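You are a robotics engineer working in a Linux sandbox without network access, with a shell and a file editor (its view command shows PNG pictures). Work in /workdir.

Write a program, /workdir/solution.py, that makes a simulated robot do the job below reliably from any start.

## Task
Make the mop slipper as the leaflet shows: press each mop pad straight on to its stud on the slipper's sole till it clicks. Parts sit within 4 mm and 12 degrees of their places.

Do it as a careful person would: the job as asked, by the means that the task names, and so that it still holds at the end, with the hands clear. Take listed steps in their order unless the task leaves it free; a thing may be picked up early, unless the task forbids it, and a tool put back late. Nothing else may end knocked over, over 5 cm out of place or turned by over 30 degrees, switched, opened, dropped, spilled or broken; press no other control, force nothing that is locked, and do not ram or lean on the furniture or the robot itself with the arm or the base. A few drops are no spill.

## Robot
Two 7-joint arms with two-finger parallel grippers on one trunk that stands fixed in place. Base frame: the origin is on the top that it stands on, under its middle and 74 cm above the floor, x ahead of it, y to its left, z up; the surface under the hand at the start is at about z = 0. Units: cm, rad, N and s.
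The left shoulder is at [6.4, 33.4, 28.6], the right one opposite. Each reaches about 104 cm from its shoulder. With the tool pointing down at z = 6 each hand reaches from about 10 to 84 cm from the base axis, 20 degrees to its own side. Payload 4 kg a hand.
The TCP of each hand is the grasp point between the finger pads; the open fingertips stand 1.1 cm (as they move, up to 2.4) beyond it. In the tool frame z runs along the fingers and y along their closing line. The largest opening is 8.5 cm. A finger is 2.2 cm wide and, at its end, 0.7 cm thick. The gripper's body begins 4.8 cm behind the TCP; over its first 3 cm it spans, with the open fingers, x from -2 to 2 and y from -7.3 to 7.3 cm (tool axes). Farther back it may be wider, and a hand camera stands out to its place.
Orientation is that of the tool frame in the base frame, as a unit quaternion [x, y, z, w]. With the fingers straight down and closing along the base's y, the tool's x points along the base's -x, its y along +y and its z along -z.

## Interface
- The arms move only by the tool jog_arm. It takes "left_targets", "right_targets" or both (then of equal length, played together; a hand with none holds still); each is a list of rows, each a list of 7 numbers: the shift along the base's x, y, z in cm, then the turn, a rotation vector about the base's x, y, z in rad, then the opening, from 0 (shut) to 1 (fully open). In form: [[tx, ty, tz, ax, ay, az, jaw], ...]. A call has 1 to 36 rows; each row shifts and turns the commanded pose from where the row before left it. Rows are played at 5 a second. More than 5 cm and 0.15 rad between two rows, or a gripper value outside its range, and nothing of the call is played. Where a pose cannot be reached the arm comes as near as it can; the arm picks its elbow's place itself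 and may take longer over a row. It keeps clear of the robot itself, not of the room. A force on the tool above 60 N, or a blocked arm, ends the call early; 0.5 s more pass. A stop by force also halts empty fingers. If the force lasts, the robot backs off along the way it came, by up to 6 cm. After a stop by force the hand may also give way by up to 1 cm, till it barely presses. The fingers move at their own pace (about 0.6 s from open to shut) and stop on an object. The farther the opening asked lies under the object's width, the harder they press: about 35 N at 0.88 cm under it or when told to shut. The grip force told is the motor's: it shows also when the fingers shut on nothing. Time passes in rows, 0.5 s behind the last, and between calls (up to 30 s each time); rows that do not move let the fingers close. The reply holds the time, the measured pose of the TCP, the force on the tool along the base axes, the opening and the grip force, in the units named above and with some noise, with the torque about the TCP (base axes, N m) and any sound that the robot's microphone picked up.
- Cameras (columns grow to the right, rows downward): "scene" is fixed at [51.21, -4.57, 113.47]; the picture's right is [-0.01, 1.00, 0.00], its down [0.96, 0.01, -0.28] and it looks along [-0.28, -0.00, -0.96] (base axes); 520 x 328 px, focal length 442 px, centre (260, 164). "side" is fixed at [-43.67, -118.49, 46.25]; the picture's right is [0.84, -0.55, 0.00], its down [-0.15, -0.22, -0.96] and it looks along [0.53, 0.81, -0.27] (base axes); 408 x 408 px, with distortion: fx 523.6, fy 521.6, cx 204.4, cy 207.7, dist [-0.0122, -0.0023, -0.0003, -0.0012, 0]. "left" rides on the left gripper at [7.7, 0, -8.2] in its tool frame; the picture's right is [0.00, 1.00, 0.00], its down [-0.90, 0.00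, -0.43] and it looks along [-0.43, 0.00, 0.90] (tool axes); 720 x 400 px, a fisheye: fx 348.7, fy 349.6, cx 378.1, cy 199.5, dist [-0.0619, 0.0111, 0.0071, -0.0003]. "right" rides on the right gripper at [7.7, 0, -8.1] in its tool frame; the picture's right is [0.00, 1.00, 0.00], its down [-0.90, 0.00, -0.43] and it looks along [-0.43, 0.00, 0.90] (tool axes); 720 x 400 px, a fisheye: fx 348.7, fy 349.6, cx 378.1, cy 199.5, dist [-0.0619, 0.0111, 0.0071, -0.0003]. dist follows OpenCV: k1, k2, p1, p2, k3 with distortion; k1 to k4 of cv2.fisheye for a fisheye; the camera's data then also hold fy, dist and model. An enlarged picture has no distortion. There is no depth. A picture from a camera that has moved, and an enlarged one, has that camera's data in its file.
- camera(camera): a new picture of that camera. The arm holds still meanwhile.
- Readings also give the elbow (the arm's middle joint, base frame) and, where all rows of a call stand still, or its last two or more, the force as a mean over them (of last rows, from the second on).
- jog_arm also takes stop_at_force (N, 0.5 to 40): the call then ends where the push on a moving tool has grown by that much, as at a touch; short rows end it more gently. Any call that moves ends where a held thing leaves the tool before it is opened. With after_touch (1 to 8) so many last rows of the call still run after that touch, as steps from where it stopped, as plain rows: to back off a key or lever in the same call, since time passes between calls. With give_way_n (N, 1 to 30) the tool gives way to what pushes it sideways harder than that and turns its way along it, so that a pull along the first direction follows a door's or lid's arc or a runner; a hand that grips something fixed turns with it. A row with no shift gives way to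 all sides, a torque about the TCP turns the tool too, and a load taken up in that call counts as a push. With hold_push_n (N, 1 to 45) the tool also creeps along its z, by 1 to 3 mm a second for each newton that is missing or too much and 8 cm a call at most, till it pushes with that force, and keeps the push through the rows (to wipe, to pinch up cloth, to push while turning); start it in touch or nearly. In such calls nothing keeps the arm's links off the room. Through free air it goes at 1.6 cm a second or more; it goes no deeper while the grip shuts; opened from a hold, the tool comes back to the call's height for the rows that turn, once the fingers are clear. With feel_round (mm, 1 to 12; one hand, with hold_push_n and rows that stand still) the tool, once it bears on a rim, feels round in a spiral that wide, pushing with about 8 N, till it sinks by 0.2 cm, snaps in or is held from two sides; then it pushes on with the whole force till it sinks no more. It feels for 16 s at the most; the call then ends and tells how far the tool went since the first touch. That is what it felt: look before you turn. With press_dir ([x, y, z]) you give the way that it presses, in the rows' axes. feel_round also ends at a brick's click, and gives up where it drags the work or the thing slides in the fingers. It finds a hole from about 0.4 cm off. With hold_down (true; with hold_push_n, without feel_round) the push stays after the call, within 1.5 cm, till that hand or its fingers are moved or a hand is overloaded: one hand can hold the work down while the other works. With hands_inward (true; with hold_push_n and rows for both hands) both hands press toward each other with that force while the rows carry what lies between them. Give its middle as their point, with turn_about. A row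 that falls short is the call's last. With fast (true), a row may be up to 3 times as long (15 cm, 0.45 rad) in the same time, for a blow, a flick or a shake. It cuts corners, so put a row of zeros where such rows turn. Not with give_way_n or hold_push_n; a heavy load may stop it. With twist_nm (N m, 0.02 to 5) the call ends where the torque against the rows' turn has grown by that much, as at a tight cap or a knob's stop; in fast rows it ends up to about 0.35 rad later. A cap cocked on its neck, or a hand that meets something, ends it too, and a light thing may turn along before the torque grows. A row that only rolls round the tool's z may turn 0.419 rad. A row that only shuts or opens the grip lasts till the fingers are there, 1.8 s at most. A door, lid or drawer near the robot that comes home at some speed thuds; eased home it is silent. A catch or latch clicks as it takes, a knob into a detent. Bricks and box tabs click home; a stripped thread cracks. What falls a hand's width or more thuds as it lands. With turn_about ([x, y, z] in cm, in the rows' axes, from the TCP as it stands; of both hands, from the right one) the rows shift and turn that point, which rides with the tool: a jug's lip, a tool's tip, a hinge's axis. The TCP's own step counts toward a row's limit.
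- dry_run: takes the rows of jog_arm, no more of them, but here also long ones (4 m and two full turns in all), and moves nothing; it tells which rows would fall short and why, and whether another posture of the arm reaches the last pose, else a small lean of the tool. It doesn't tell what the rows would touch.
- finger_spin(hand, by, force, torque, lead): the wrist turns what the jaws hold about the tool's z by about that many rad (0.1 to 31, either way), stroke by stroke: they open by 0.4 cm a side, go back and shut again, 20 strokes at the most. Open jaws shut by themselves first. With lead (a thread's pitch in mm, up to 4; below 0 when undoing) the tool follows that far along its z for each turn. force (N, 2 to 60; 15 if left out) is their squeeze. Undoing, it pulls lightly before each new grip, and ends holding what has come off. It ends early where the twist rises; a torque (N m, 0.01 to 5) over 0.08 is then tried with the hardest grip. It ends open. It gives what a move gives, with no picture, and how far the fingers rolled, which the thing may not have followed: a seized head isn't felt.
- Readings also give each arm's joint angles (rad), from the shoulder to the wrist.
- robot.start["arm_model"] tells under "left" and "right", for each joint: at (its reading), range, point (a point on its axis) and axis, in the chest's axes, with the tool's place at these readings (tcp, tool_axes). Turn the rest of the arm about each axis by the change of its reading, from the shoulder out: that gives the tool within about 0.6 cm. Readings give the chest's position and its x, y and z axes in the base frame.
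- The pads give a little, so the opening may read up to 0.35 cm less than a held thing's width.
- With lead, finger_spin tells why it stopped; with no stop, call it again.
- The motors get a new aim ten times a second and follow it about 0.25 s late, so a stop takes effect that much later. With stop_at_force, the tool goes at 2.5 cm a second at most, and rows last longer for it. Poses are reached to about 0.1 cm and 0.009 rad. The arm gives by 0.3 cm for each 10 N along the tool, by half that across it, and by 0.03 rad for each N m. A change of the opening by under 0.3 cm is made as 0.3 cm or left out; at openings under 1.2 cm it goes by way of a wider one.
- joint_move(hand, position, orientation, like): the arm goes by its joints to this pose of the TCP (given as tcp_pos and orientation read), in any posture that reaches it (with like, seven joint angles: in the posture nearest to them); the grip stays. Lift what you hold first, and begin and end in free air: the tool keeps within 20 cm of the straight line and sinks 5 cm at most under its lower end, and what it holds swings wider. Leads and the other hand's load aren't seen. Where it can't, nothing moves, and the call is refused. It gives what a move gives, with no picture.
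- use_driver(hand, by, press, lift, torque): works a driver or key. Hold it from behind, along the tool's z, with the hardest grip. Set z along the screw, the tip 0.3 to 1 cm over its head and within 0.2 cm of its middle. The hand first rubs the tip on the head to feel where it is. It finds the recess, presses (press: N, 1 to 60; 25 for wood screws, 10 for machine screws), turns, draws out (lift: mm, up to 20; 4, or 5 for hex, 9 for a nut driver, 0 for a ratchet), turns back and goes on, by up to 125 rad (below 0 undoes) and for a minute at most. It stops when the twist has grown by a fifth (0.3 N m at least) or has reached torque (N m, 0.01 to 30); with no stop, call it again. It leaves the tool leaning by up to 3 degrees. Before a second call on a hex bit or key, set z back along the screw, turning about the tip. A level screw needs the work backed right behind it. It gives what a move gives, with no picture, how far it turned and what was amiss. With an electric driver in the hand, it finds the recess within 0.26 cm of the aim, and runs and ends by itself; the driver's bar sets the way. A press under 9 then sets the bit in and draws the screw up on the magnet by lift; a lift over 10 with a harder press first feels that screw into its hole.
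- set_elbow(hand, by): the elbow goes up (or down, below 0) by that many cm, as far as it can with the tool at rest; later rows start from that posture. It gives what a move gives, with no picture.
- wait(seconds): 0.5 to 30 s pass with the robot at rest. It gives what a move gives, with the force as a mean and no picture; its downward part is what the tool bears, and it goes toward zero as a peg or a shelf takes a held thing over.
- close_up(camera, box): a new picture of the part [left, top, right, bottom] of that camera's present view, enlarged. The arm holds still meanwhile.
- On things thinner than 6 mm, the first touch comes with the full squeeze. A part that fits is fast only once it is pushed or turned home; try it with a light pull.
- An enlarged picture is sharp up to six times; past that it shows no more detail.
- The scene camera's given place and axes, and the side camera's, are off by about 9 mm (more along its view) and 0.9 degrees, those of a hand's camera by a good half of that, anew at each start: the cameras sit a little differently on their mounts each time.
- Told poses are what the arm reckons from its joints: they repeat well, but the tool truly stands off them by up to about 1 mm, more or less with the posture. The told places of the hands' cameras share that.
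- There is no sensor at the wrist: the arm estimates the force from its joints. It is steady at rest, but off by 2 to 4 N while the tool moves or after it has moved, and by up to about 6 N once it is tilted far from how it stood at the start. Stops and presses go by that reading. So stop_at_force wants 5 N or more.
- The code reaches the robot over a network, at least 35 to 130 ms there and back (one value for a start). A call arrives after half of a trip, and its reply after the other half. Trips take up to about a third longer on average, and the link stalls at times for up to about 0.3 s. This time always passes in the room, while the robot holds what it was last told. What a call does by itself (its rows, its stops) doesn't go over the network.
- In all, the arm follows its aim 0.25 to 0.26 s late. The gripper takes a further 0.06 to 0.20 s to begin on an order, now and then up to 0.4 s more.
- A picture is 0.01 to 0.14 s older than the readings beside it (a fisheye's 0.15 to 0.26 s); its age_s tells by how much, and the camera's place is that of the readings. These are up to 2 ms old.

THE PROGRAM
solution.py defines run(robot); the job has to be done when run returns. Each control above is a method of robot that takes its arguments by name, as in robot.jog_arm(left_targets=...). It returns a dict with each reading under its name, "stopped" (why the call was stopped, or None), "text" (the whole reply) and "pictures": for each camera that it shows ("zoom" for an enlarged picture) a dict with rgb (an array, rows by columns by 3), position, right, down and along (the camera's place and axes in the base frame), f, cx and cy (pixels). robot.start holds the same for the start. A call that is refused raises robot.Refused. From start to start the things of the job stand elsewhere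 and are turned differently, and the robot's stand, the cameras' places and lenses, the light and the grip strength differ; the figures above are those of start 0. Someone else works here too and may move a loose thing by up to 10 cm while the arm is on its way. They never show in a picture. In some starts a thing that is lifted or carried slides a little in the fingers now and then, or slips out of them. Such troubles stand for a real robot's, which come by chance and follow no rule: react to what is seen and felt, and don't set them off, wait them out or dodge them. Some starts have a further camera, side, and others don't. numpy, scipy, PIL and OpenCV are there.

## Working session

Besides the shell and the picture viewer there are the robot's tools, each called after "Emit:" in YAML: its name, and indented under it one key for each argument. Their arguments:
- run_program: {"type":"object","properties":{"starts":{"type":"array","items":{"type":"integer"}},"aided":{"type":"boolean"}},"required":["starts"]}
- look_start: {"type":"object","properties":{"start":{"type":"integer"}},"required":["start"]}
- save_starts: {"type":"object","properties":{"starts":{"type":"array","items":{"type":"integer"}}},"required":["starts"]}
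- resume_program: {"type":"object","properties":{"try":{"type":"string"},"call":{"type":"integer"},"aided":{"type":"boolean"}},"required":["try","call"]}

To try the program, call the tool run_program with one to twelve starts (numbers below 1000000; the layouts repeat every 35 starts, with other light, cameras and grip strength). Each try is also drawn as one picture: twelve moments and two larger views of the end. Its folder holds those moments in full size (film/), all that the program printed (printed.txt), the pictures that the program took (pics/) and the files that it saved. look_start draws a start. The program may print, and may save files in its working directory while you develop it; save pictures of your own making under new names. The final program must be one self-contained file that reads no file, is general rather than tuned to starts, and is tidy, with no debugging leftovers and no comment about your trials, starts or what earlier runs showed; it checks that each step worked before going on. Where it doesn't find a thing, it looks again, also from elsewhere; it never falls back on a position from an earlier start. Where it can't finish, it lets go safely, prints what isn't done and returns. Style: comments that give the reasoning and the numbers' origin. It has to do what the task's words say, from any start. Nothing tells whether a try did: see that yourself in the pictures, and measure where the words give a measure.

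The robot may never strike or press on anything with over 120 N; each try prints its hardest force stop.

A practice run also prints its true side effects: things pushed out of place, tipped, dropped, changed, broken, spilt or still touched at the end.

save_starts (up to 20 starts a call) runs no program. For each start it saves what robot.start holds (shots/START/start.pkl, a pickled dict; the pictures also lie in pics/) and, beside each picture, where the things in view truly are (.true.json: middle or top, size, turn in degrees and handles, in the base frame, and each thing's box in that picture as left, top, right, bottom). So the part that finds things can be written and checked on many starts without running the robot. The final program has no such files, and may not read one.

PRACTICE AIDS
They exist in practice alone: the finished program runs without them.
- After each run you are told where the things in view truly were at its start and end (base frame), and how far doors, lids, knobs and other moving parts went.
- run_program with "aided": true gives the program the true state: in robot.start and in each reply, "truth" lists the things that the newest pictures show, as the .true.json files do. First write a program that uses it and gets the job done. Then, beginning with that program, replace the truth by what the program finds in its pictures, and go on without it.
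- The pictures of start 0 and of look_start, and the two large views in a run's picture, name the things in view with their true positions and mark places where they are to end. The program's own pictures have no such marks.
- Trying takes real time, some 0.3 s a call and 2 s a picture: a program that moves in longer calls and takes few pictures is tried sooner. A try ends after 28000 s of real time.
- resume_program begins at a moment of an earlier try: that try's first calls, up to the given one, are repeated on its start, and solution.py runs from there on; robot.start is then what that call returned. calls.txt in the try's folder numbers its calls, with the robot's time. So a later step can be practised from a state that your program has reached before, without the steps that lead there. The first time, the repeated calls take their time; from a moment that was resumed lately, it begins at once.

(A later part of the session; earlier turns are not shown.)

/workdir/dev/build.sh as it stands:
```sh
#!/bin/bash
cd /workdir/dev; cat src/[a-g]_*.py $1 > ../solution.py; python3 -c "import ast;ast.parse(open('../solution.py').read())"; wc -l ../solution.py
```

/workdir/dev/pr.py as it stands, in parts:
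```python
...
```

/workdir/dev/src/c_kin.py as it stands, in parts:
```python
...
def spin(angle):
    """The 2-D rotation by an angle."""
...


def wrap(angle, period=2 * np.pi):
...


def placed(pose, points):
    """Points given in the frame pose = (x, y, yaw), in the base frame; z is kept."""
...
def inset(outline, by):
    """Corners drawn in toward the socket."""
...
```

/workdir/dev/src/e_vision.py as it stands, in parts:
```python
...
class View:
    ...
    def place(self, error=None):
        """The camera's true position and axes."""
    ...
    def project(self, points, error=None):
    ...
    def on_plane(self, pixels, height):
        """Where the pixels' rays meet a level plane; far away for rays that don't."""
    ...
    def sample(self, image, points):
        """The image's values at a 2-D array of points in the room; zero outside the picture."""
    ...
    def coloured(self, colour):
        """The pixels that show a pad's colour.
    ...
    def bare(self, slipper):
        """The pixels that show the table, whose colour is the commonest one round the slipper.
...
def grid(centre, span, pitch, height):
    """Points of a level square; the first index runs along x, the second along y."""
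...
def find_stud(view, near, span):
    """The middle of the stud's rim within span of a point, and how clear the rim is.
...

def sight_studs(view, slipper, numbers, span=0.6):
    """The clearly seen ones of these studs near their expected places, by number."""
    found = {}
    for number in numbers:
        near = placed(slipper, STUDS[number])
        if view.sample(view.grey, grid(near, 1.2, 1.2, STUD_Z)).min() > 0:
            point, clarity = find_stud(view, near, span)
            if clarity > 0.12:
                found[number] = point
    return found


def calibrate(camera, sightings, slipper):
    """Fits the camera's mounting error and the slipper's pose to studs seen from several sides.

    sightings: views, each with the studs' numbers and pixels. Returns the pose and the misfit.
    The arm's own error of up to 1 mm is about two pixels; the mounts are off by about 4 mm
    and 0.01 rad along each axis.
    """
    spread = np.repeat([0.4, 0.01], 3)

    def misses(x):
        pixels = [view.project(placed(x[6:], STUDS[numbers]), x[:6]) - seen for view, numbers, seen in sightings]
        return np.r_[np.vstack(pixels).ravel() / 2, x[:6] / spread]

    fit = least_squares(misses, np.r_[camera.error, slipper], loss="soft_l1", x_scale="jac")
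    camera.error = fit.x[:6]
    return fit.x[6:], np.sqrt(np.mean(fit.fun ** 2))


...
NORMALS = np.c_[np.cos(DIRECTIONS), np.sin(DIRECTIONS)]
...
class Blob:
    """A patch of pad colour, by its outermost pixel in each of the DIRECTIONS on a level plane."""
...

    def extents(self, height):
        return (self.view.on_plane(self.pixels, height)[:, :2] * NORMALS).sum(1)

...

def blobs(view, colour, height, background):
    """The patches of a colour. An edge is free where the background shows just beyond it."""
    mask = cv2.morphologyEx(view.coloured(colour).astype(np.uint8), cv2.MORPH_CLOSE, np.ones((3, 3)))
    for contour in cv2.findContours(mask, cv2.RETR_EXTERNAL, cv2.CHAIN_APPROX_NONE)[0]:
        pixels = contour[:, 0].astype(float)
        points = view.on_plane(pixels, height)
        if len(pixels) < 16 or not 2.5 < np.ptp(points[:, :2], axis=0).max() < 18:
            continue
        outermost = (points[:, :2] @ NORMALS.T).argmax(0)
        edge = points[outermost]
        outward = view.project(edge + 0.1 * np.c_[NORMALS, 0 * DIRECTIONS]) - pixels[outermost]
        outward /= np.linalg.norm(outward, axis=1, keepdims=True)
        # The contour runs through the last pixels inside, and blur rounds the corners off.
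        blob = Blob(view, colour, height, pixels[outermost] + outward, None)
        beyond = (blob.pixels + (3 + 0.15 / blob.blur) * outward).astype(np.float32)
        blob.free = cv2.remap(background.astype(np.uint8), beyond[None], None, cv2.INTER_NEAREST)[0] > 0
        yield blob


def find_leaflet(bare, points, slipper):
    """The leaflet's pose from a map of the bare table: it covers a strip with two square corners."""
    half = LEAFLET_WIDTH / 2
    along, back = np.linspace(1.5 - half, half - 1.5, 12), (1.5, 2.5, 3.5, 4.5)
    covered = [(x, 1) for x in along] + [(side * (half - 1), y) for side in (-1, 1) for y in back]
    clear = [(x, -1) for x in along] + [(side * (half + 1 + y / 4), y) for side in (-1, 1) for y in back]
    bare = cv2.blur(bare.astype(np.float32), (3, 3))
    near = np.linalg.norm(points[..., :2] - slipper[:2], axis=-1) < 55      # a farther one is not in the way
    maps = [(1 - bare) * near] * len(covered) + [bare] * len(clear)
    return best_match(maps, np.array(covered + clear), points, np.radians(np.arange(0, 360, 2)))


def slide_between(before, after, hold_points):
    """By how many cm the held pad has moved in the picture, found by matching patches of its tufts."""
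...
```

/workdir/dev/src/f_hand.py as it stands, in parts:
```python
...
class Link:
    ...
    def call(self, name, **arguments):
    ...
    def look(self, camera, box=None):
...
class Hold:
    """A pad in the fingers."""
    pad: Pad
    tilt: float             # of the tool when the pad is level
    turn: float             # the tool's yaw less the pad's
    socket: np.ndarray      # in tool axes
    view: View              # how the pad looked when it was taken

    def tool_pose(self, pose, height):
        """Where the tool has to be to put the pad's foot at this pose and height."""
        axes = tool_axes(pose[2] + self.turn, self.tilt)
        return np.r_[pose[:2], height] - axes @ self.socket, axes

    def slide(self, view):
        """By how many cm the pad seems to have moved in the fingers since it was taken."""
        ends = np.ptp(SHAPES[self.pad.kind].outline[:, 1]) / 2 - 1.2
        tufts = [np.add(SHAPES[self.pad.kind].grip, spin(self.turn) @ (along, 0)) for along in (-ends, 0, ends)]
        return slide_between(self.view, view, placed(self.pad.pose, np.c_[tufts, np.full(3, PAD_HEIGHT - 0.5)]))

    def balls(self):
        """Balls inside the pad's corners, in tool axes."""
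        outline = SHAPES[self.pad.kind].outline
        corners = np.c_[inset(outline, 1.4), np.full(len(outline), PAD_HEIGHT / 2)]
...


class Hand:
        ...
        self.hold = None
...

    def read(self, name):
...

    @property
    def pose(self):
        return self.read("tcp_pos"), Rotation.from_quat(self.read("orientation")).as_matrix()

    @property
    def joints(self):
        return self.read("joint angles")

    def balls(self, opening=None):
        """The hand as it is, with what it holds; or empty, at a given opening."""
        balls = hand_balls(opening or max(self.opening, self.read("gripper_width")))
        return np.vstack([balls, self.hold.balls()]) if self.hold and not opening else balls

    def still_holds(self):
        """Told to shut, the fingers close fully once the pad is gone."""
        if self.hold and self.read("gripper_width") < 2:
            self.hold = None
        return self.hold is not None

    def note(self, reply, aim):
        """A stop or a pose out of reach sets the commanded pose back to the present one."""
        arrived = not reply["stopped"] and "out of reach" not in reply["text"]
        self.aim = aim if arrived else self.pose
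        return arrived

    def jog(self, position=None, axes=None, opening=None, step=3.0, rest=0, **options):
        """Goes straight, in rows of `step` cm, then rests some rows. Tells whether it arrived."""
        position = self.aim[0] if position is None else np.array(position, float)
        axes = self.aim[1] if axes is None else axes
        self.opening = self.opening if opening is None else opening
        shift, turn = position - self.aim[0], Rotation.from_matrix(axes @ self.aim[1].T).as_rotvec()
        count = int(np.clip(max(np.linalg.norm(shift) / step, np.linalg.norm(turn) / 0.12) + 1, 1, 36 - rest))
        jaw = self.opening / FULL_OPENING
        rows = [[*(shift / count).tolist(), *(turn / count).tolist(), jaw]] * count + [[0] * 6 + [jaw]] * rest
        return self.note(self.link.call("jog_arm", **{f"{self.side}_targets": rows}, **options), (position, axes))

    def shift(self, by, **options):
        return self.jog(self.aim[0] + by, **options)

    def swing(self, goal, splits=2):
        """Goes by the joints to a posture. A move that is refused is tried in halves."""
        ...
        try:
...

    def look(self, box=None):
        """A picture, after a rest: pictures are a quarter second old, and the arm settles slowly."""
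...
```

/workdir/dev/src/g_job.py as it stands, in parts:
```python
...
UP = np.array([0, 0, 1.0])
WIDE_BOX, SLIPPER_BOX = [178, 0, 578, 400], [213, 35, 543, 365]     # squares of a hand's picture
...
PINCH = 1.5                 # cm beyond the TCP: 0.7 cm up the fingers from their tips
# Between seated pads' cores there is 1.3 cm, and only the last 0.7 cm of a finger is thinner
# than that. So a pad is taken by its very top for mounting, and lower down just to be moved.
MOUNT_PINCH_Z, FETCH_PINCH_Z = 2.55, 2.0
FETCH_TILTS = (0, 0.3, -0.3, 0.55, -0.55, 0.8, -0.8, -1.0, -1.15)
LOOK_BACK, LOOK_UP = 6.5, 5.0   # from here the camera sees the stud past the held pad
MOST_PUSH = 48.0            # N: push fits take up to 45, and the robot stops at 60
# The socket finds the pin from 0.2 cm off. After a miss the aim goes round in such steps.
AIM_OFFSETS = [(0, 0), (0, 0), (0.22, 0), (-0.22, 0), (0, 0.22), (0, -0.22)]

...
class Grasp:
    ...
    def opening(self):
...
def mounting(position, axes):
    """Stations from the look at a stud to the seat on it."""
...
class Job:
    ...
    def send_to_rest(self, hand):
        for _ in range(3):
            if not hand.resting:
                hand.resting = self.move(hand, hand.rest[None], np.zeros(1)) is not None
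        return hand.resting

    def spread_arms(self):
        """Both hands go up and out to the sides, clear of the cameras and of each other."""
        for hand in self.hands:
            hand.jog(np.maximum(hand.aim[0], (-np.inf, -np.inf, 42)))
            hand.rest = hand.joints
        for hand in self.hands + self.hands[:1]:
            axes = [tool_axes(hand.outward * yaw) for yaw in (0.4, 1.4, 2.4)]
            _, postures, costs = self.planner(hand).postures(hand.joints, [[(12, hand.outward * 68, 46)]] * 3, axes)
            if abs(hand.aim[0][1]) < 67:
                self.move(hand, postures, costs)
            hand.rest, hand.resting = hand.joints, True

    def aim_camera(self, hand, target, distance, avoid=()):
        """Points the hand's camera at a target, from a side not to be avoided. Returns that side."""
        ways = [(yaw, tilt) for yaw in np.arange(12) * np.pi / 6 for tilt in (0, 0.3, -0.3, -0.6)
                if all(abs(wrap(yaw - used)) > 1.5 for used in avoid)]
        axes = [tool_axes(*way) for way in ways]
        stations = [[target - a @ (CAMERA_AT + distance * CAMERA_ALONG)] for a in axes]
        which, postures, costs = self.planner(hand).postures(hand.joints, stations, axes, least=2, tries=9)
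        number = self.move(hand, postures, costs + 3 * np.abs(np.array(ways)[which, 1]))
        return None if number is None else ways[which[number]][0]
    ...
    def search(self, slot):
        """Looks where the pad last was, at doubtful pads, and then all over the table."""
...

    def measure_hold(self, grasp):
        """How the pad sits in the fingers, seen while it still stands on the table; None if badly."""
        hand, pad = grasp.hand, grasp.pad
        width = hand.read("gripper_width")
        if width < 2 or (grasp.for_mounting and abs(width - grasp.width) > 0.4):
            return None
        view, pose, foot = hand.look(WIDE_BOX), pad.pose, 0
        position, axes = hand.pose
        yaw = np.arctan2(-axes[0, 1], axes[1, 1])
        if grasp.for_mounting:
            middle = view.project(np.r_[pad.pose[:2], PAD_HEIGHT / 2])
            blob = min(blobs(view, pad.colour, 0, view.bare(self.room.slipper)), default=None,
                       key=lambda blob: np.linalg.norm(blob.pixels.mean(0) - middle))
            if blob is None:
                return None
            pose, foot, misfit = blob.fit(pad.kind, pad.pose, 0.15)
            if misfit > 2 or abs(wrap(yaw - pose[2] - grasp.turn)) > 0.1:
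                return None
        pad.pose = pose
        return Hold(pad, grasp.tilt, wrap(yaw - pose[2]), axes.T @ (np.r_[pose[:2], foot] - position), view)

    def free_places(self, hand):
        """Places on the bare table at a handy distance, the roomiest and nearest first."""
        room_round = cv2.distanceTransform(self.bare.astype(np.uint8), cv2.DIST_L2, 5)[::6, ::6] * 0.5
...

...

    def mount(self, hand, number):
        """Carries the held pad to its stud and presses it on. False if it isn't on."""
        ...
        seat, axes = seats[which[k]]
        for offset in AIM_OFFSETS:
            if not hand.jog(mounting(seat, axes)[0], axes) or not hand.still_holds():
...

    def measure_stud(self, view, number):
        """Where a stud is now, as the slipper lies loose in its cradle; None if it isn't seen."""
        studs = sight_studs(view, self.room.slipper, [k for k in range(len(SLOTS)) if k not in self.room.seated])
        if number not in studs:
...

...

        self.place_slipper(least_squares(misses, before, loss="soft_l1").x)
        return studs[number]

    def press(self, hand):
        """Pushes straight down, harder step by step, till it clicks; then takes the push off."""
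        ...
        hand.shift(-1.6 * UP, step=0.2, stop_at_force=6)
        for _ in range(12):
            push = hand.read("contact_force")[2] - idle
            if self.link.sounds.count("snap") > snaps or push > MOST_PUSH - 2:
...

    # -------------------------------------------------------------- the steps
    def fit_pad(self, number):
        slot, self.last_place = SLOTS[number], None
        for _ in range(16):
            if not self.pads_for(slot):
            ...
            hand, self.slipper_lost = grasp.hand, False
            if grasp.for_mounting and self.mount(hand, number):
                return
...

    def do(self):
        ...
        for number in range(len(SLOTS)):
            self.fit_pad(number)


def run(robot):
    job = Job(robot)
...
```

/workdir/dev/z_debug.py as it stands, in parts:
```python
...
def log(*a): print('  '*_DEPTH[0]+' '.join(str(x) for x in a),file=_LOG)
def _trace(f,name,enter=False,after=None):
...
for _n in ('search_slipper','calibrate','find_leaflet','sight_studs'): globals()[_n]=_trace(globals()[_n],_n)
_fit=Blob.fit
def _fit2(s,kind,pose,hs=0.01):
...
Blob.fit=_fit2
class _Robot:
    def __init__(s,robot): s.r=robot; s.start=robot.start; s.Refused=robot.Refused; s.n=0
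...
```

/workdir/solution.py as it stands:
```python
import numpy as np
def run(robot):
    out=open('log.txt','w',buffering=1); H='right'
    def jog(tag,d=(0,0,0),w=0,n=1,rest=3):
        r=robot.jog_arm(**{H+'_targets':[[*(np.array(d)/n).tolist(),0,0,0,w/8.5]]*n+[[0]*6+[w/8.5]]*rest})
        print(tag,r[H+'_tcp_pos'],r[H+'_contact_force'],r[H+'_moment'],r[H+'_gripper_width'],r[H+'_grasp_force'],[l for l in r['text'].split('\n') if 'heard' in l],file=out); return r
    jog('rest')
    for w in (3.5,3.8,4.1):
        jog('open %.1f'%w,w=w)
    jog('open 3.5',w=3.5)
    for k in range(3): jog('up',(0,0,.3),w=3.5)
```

```bash
cd /workdir; show(){ grep -E "^ *#$2 " -B$3 -A$4 runs/013_start$1/log.txt | grep -v note_pads | sed -E 's/^ +//' | cut -c1-135; echo; }; show 5 48 4 14; show 7 189 5 14; show 1 337 5 4;  show 9 107 5 3; show 3 455 5 3
```

```text
#45 jog r 79.3 [18.09, 39.74, 12.05] F [0.5, -0.9, 0.6] w 6.98 0.1  
#46 jog r 83.5 [18.34, 42.4, 3.4] F [1.6, 0.4, 0.0] w 6.98 0.1  
#47 jog r 85.6 [18.31, 42.39, 3.43] F [0.8, 0.2, 0.0] w 0.0 29.4  
< measure_hold None 
#48 jog r 87.6 [18.31, 42.39, 3.42] F [0.8, 0.1, -0.1] w 6.98 0.0  
#49 jog r 89.5 [18.1, 39.79, 11.89] F [1.4, -0.8, 0.7] w 6.98 0.1  
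< pick False 
< mounting_grasp None 
< fetching_grasp G[right teal heel (18.18 42.90 153.4) b0.05 turn 112 tilt -0.30 FETCH c5.3] 
> pick  G[right teal heel (18.18 42.90 153.4) b0.05 turn 112 tilt -0.30 FETCH c5.3]
#50 jog r 92.0 [18.11, 39.76, 11.96] F [1.3, -0.8, 0.6] w 6.98 0.1  
#51 joi r 92.8 [18.16, 39.69, 12.07] F [1.2, -0.7, 0.7] w 6.98 0.1  
#52 jog r 93.8 [18.15, 39.69, 12.06] F [1.2, -0.6, 0.7] w 6.98 0.1  
#53 close_up right  
< pick False 
< mounting_grasp G[left teal heel (25.63 48.77 158.8) b0.04 turn 270 tilt 0.00 mount c6.5] 
> pick  G[left teal heel (25.63 48.77 158.8) b0.04 turn 270 tilt 0.00 mount c6.5]
#54 jog l 95.7 [12.02, 67.95, 45.96] F [0.0, -1.5, 0.1] w 5.42 0.0  

#186 jog l 300.9 [28.92, -15.72, 13.04] F [0.2, -1.3, 0.6] w 5.05 0.0  
#187 jog l 305.4 [28.95, -15.7, 4.1] F [1.0, -0.3, 1.1] w 5.05 0.1  
#188 jog l 307.2 [28.96, -15.69, 4.08] F [1.0, -0.2, 1.0] w 0.0 20.7  
< measure_hold None 
#189 jog l 309.0 [28.96, -15.69, 4.08] F [0.9, -0.2, 0.9] w 5.02 0.0  
#190 jog l 311.0 [28.93, -15.68, 13.16] F [1.6, -1.1, -2.0] w 5.02 0.1  
< pick False 
< mounting_grasp G[left teal square (28.92 -15.66 70.6) b0.05 turn 0 tilt 0.00 mount c3.0] 
> pick  G[left teal square (28.92 -15.66 70.6) b0.05 turn 0 tilt 0.00 mount c3.0]
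#191 jog l 312.7 [28.94, -15.68, 13.12] F [1.5, -1.0, -2.0] w 5.02 0.0  
#192 joi l 313.7 [28.92, -15.66, 13.01] F [1.2, -0.7, -1.1] w 5.02 0.1  
#193 jog l 314.7 [28.91, -15.67, 13.02] F [1.2, -0.7, -1.2] w 5.02 0.0  
#194 close_up left  [('teal heel', [29.8, 18.2, 9.5], -86.0, 0), ('red long', [30.1, 13.6, 9.5], 94.0, 0), ('red square', [33.0, 4.7, 9
< pick False 
< mounting_grasp G[left teal square (37.10 -14.05 71.4) b0.06 turn 0 tilt 0.00 mount c3.8] 
> pick  G[left teal square (37.10 -14.05 71.4) b0.06 turn 0 tilt 0.00 mount c3.8]
#195 jog l 316.9 [28.91, -15.67, 13.02] F [1.2, -0.8, -1.2] w 5.02 0.1  
#196 joi l 318.1 [37.15, -14.06, 13.04] F [0.2, -0.7, 1.0] w 5.02 0.1  

> pick  G[left teal square (42.82 -14.05 70.4) b0.73 turn 0 tilt 0.00 mount c4.1]
#333 jog l 484.1 [12.0, 67.99, 46.03] F [-0.5, 1.1, -0.2] w 5.04 0.0  
#334 joi l 487.4 [45.22, 33.37, 37.71] F [-0.9, 0.1, 0.9] w 5.04 0.1  
#335 joi l 490.7 [42.82, -14.11, 13.03] F [-1.5, 0.1, 0.2] w 5.04 0.2  
#336 jog l 491.7 [42.84, -14.07, 13.08] F [-1.5, 0.2, 0.3] w 5.04 0.2  
#337 close_up left  [('teal heel', [30.5, -0.8, 9.5], 1.0, 0), ('red long', [35.1, -0.8, 9.5], 179.0, 0), ('teal square', [39.7, 1.4, 9
< pick False 
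< mounting_grasp G[left teal square (42.21 -14.84 66.6) b0.05 turn 0 tilt 0.00 mount c2.7] 
> pick  G[left teal square (42.21 -14.84 66.6) b0.05 turn 0 tilt 0.00 mount c2.7]

> pick  G[right red long (36.00 17.00 90.0) b0.30 turn 90 tilt 0.00 mount c3.9]
#103 jog r 199.0 [27.72, 13.56, 7.63] F [2.1, 0.9, 0.0] w 5.05 0.0  
#104 joi r 203.2 [37.25, 13.45, 8.37] F [1.6, 0.0, -1.0] w 5.05 0.0  
#105 joi r 205.7 [36.01, 16.97, 13.07] F [-0.7, 0.8, -1.9] w 5.05 0.0  
#106 jog r 206.6 [36.01, 16.97, 13.03] F [-0.5, 0.8, -2.0] w 5.05 0.1  
#107 close_up right  [('teal heel', [64.2, 1.0, 9.5], 179.0, 0)]
< pick False 
< mounting_grasp G[right red long (36.27 17.33 113.7) b0.05 turn 90 tilt 0.00 mount c3.7] 

< fetching_grasp G[right red square (27.96 41.18 18.4) b0.09 turn 270 tilt -0.30 FETCH c2.1] 
> pick  G[right red square (27.96 41.18 18.4) b0.09 turn 270 tilt -0.30 FETCH c2.1]
#452 jog r 695.8 [33.24, 0.18, 19.34] F [0.3, 0.0, 0.1] w 5.04 0.1  
#453 joi r 699.2 [28.99, 38.19, 12.02] F [-0.2, -0.9, -0.4] w 5.04 0.0  
#454 jog r 700.1 [29.0, 38.18, 12.05] F [-0.2, -1.0, -0.5] w 5.04 0.0  
#455 close_up right  [('teal heel', [31.7, 18.4, 9.5], -92.0, 0), ('red long', [31.5, 13.7, 9.5], -93.0, 0), ('teal square', [28.9, 4.8
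< pick False 
> search  the red square pad for the stud at (6.75, -2.25)
```

```bash
cd /workdir/dev; cat > e10.py <<'E'
import numpy as np
def run(robot):
    out=open('log.txt','w',buffering=1); H='right'; st={'p':np.array(robot.start[H+'_tcp_pos'])}
    def jog(p,w,step=2,rest=1,**k):
        d=np.array(p)-st['p']; n=int(np.linalg.norm(d)/step)+1
        r=robot.jog_arm(**{H+'_targets':[[*(d/n).tolist(),0,0,0,w/8.5]]*n+[[0]*6+[w/8.5]]*rest},**k)
        st['p']=np.array(p,float)
        if r['stopped']: st['p'][2]=r[H+'_tcp_pos'][2]
        return r
    jog([39.55,-3.1,14],3.2,rest=3)
    for x in (43.0,43.65,43.85,44.05,44.25,44.45,44.65):
        jog([x,-3.1,13.6],3.2,rest=2)
        r=jog([x,-3.1,11.3],3.2,step=.1,rest=0,stop_at_force=5)
        print(x,r[H+'_tcp_pos'],r[H+'_contact_force'],r[H+'_gripper_width'],bool(r['stopped']),[l for l in r['text'].split('\n') if 'heard' in l],file=out)
        jog([x,-3.1,13.6],3.2)
    r=robot.camera(camera='right'); print([(t['name'],t['centre']) for t in r['truth'] if t['centre'][2]>9],file=out)
E
cp e10.py ../solution.py
```

```text
(no output)
```

Emit:
resume_program:
  try: "013_start1"
  call: 153
  aided: true

```text
start 1: the program ran to its end; ended at 278 s after 23 calls; force stops 0; side effects: none; picture: runs/015_start1/film.png
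truly, at the start (base frame, cm): teal heel mop pad middle [21.8, 13.4, 1.3], turned -103.0 degrees; red long mop pad middle [21.3, -11.6, 1.3], turned 163.0 degrees; teal square mop pad middle [46.9, 10.6, 1.3], turned 84.0 degrees; red square mop pad middle [33.7, 14.3, 1.3], turned 139.0 degrees; red square mop pad middle [71.0, 3.1, 1.3], turned 70.0 degrees; teal square mop pad middle [6.3, -15.3, 1.3], turned 11.0 degrees; teal square mop pad middle [57.7, -13.9, 1.3], turned -78.0 degrees; red square mop pad middle [65.5, -11.7, 1.3], turned -72.0 degrees; red toe mop pad middle [77.5, -15.5, 1.3], turned -114.0 degrees; leaflet middle [46.4, 30.8, 13.3], turned 0.0 degrees; studded slipper middle [41.7, -0.7, 4.9], turned -1.0 degrees
truly, at the end (base frame, cm): teal heel mop pad middle [30.5, -0.7, 9.5], turned 0.0 degrees; red long mop pad middle [35.1, -0.8, 9.5], turned 179.0 degrees; teal square mop pad middle [39.7, 1.4, 9.5], turned 88.0 degrees; red square mop pad middle [39.6, -3.1, 9.5], turned 89.0 degrees; red square mop pad middle [71.0, 3.1, 1.3], turned 70.0 degrees; teal square mop pad middle [6.3, -15.3, 1.3], turned 11.0 degrees; teal square mop pad middle [57.7, -13.9, 1.3], turned -78.0 degrees; red square mop pad middle [65.5, -11.7, 1.3], turned -72.0 degrees; red toe mop pad middle [77.5, -15.5, 1.3], turned -114.0 degrees; studded slipper middle [41.9, -0.7, 4.9], turned -1.0 degrees; leaflet middle [46.4, 30.8, 13.3], turned 0.0 degrees
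```

```bash
cd /workdir; cat runs/015_start1/log.txt
```

```text
43.0 [43.01, -3.12, 13.14] [0.5, 0.4, 1.1] 3.23 True []
43.65 [43.59, -3.12, 12.55] [-0.5, 0.4, 0.8] 3.23 True []
43.85 [43.84, -3.15, 12.56] [-1.5, 0.5, 1.5] 3.23 True []
44.05 [44.11, -3.09, 12.26] [1.2, 0.2, 1.0] 3.23 True []
44.25 [44.21, -3.1, 11.3] [-0.8, 0.8, 0.4] 3.23 False []
44.45 [44.38, -3.12, 11.31] [0.1, 1.5, -0.3] 3.23 False []
44.65 [44.62, -3.13, 11.3] [-0.6, 0.9, 0.6] 3.23 False []
[('teal heel mop pad', [30.5, -0.7, 9.5]), ('red long mop pad', [35.1, -0.8, 9.5]), ('teal square mop pad', [39.7, 1.4, 9.5]), ('red square mop pad', [39.6, -3.1, 9.5]), ('leaflet', [46.4, 30.8, 13.3])]
```

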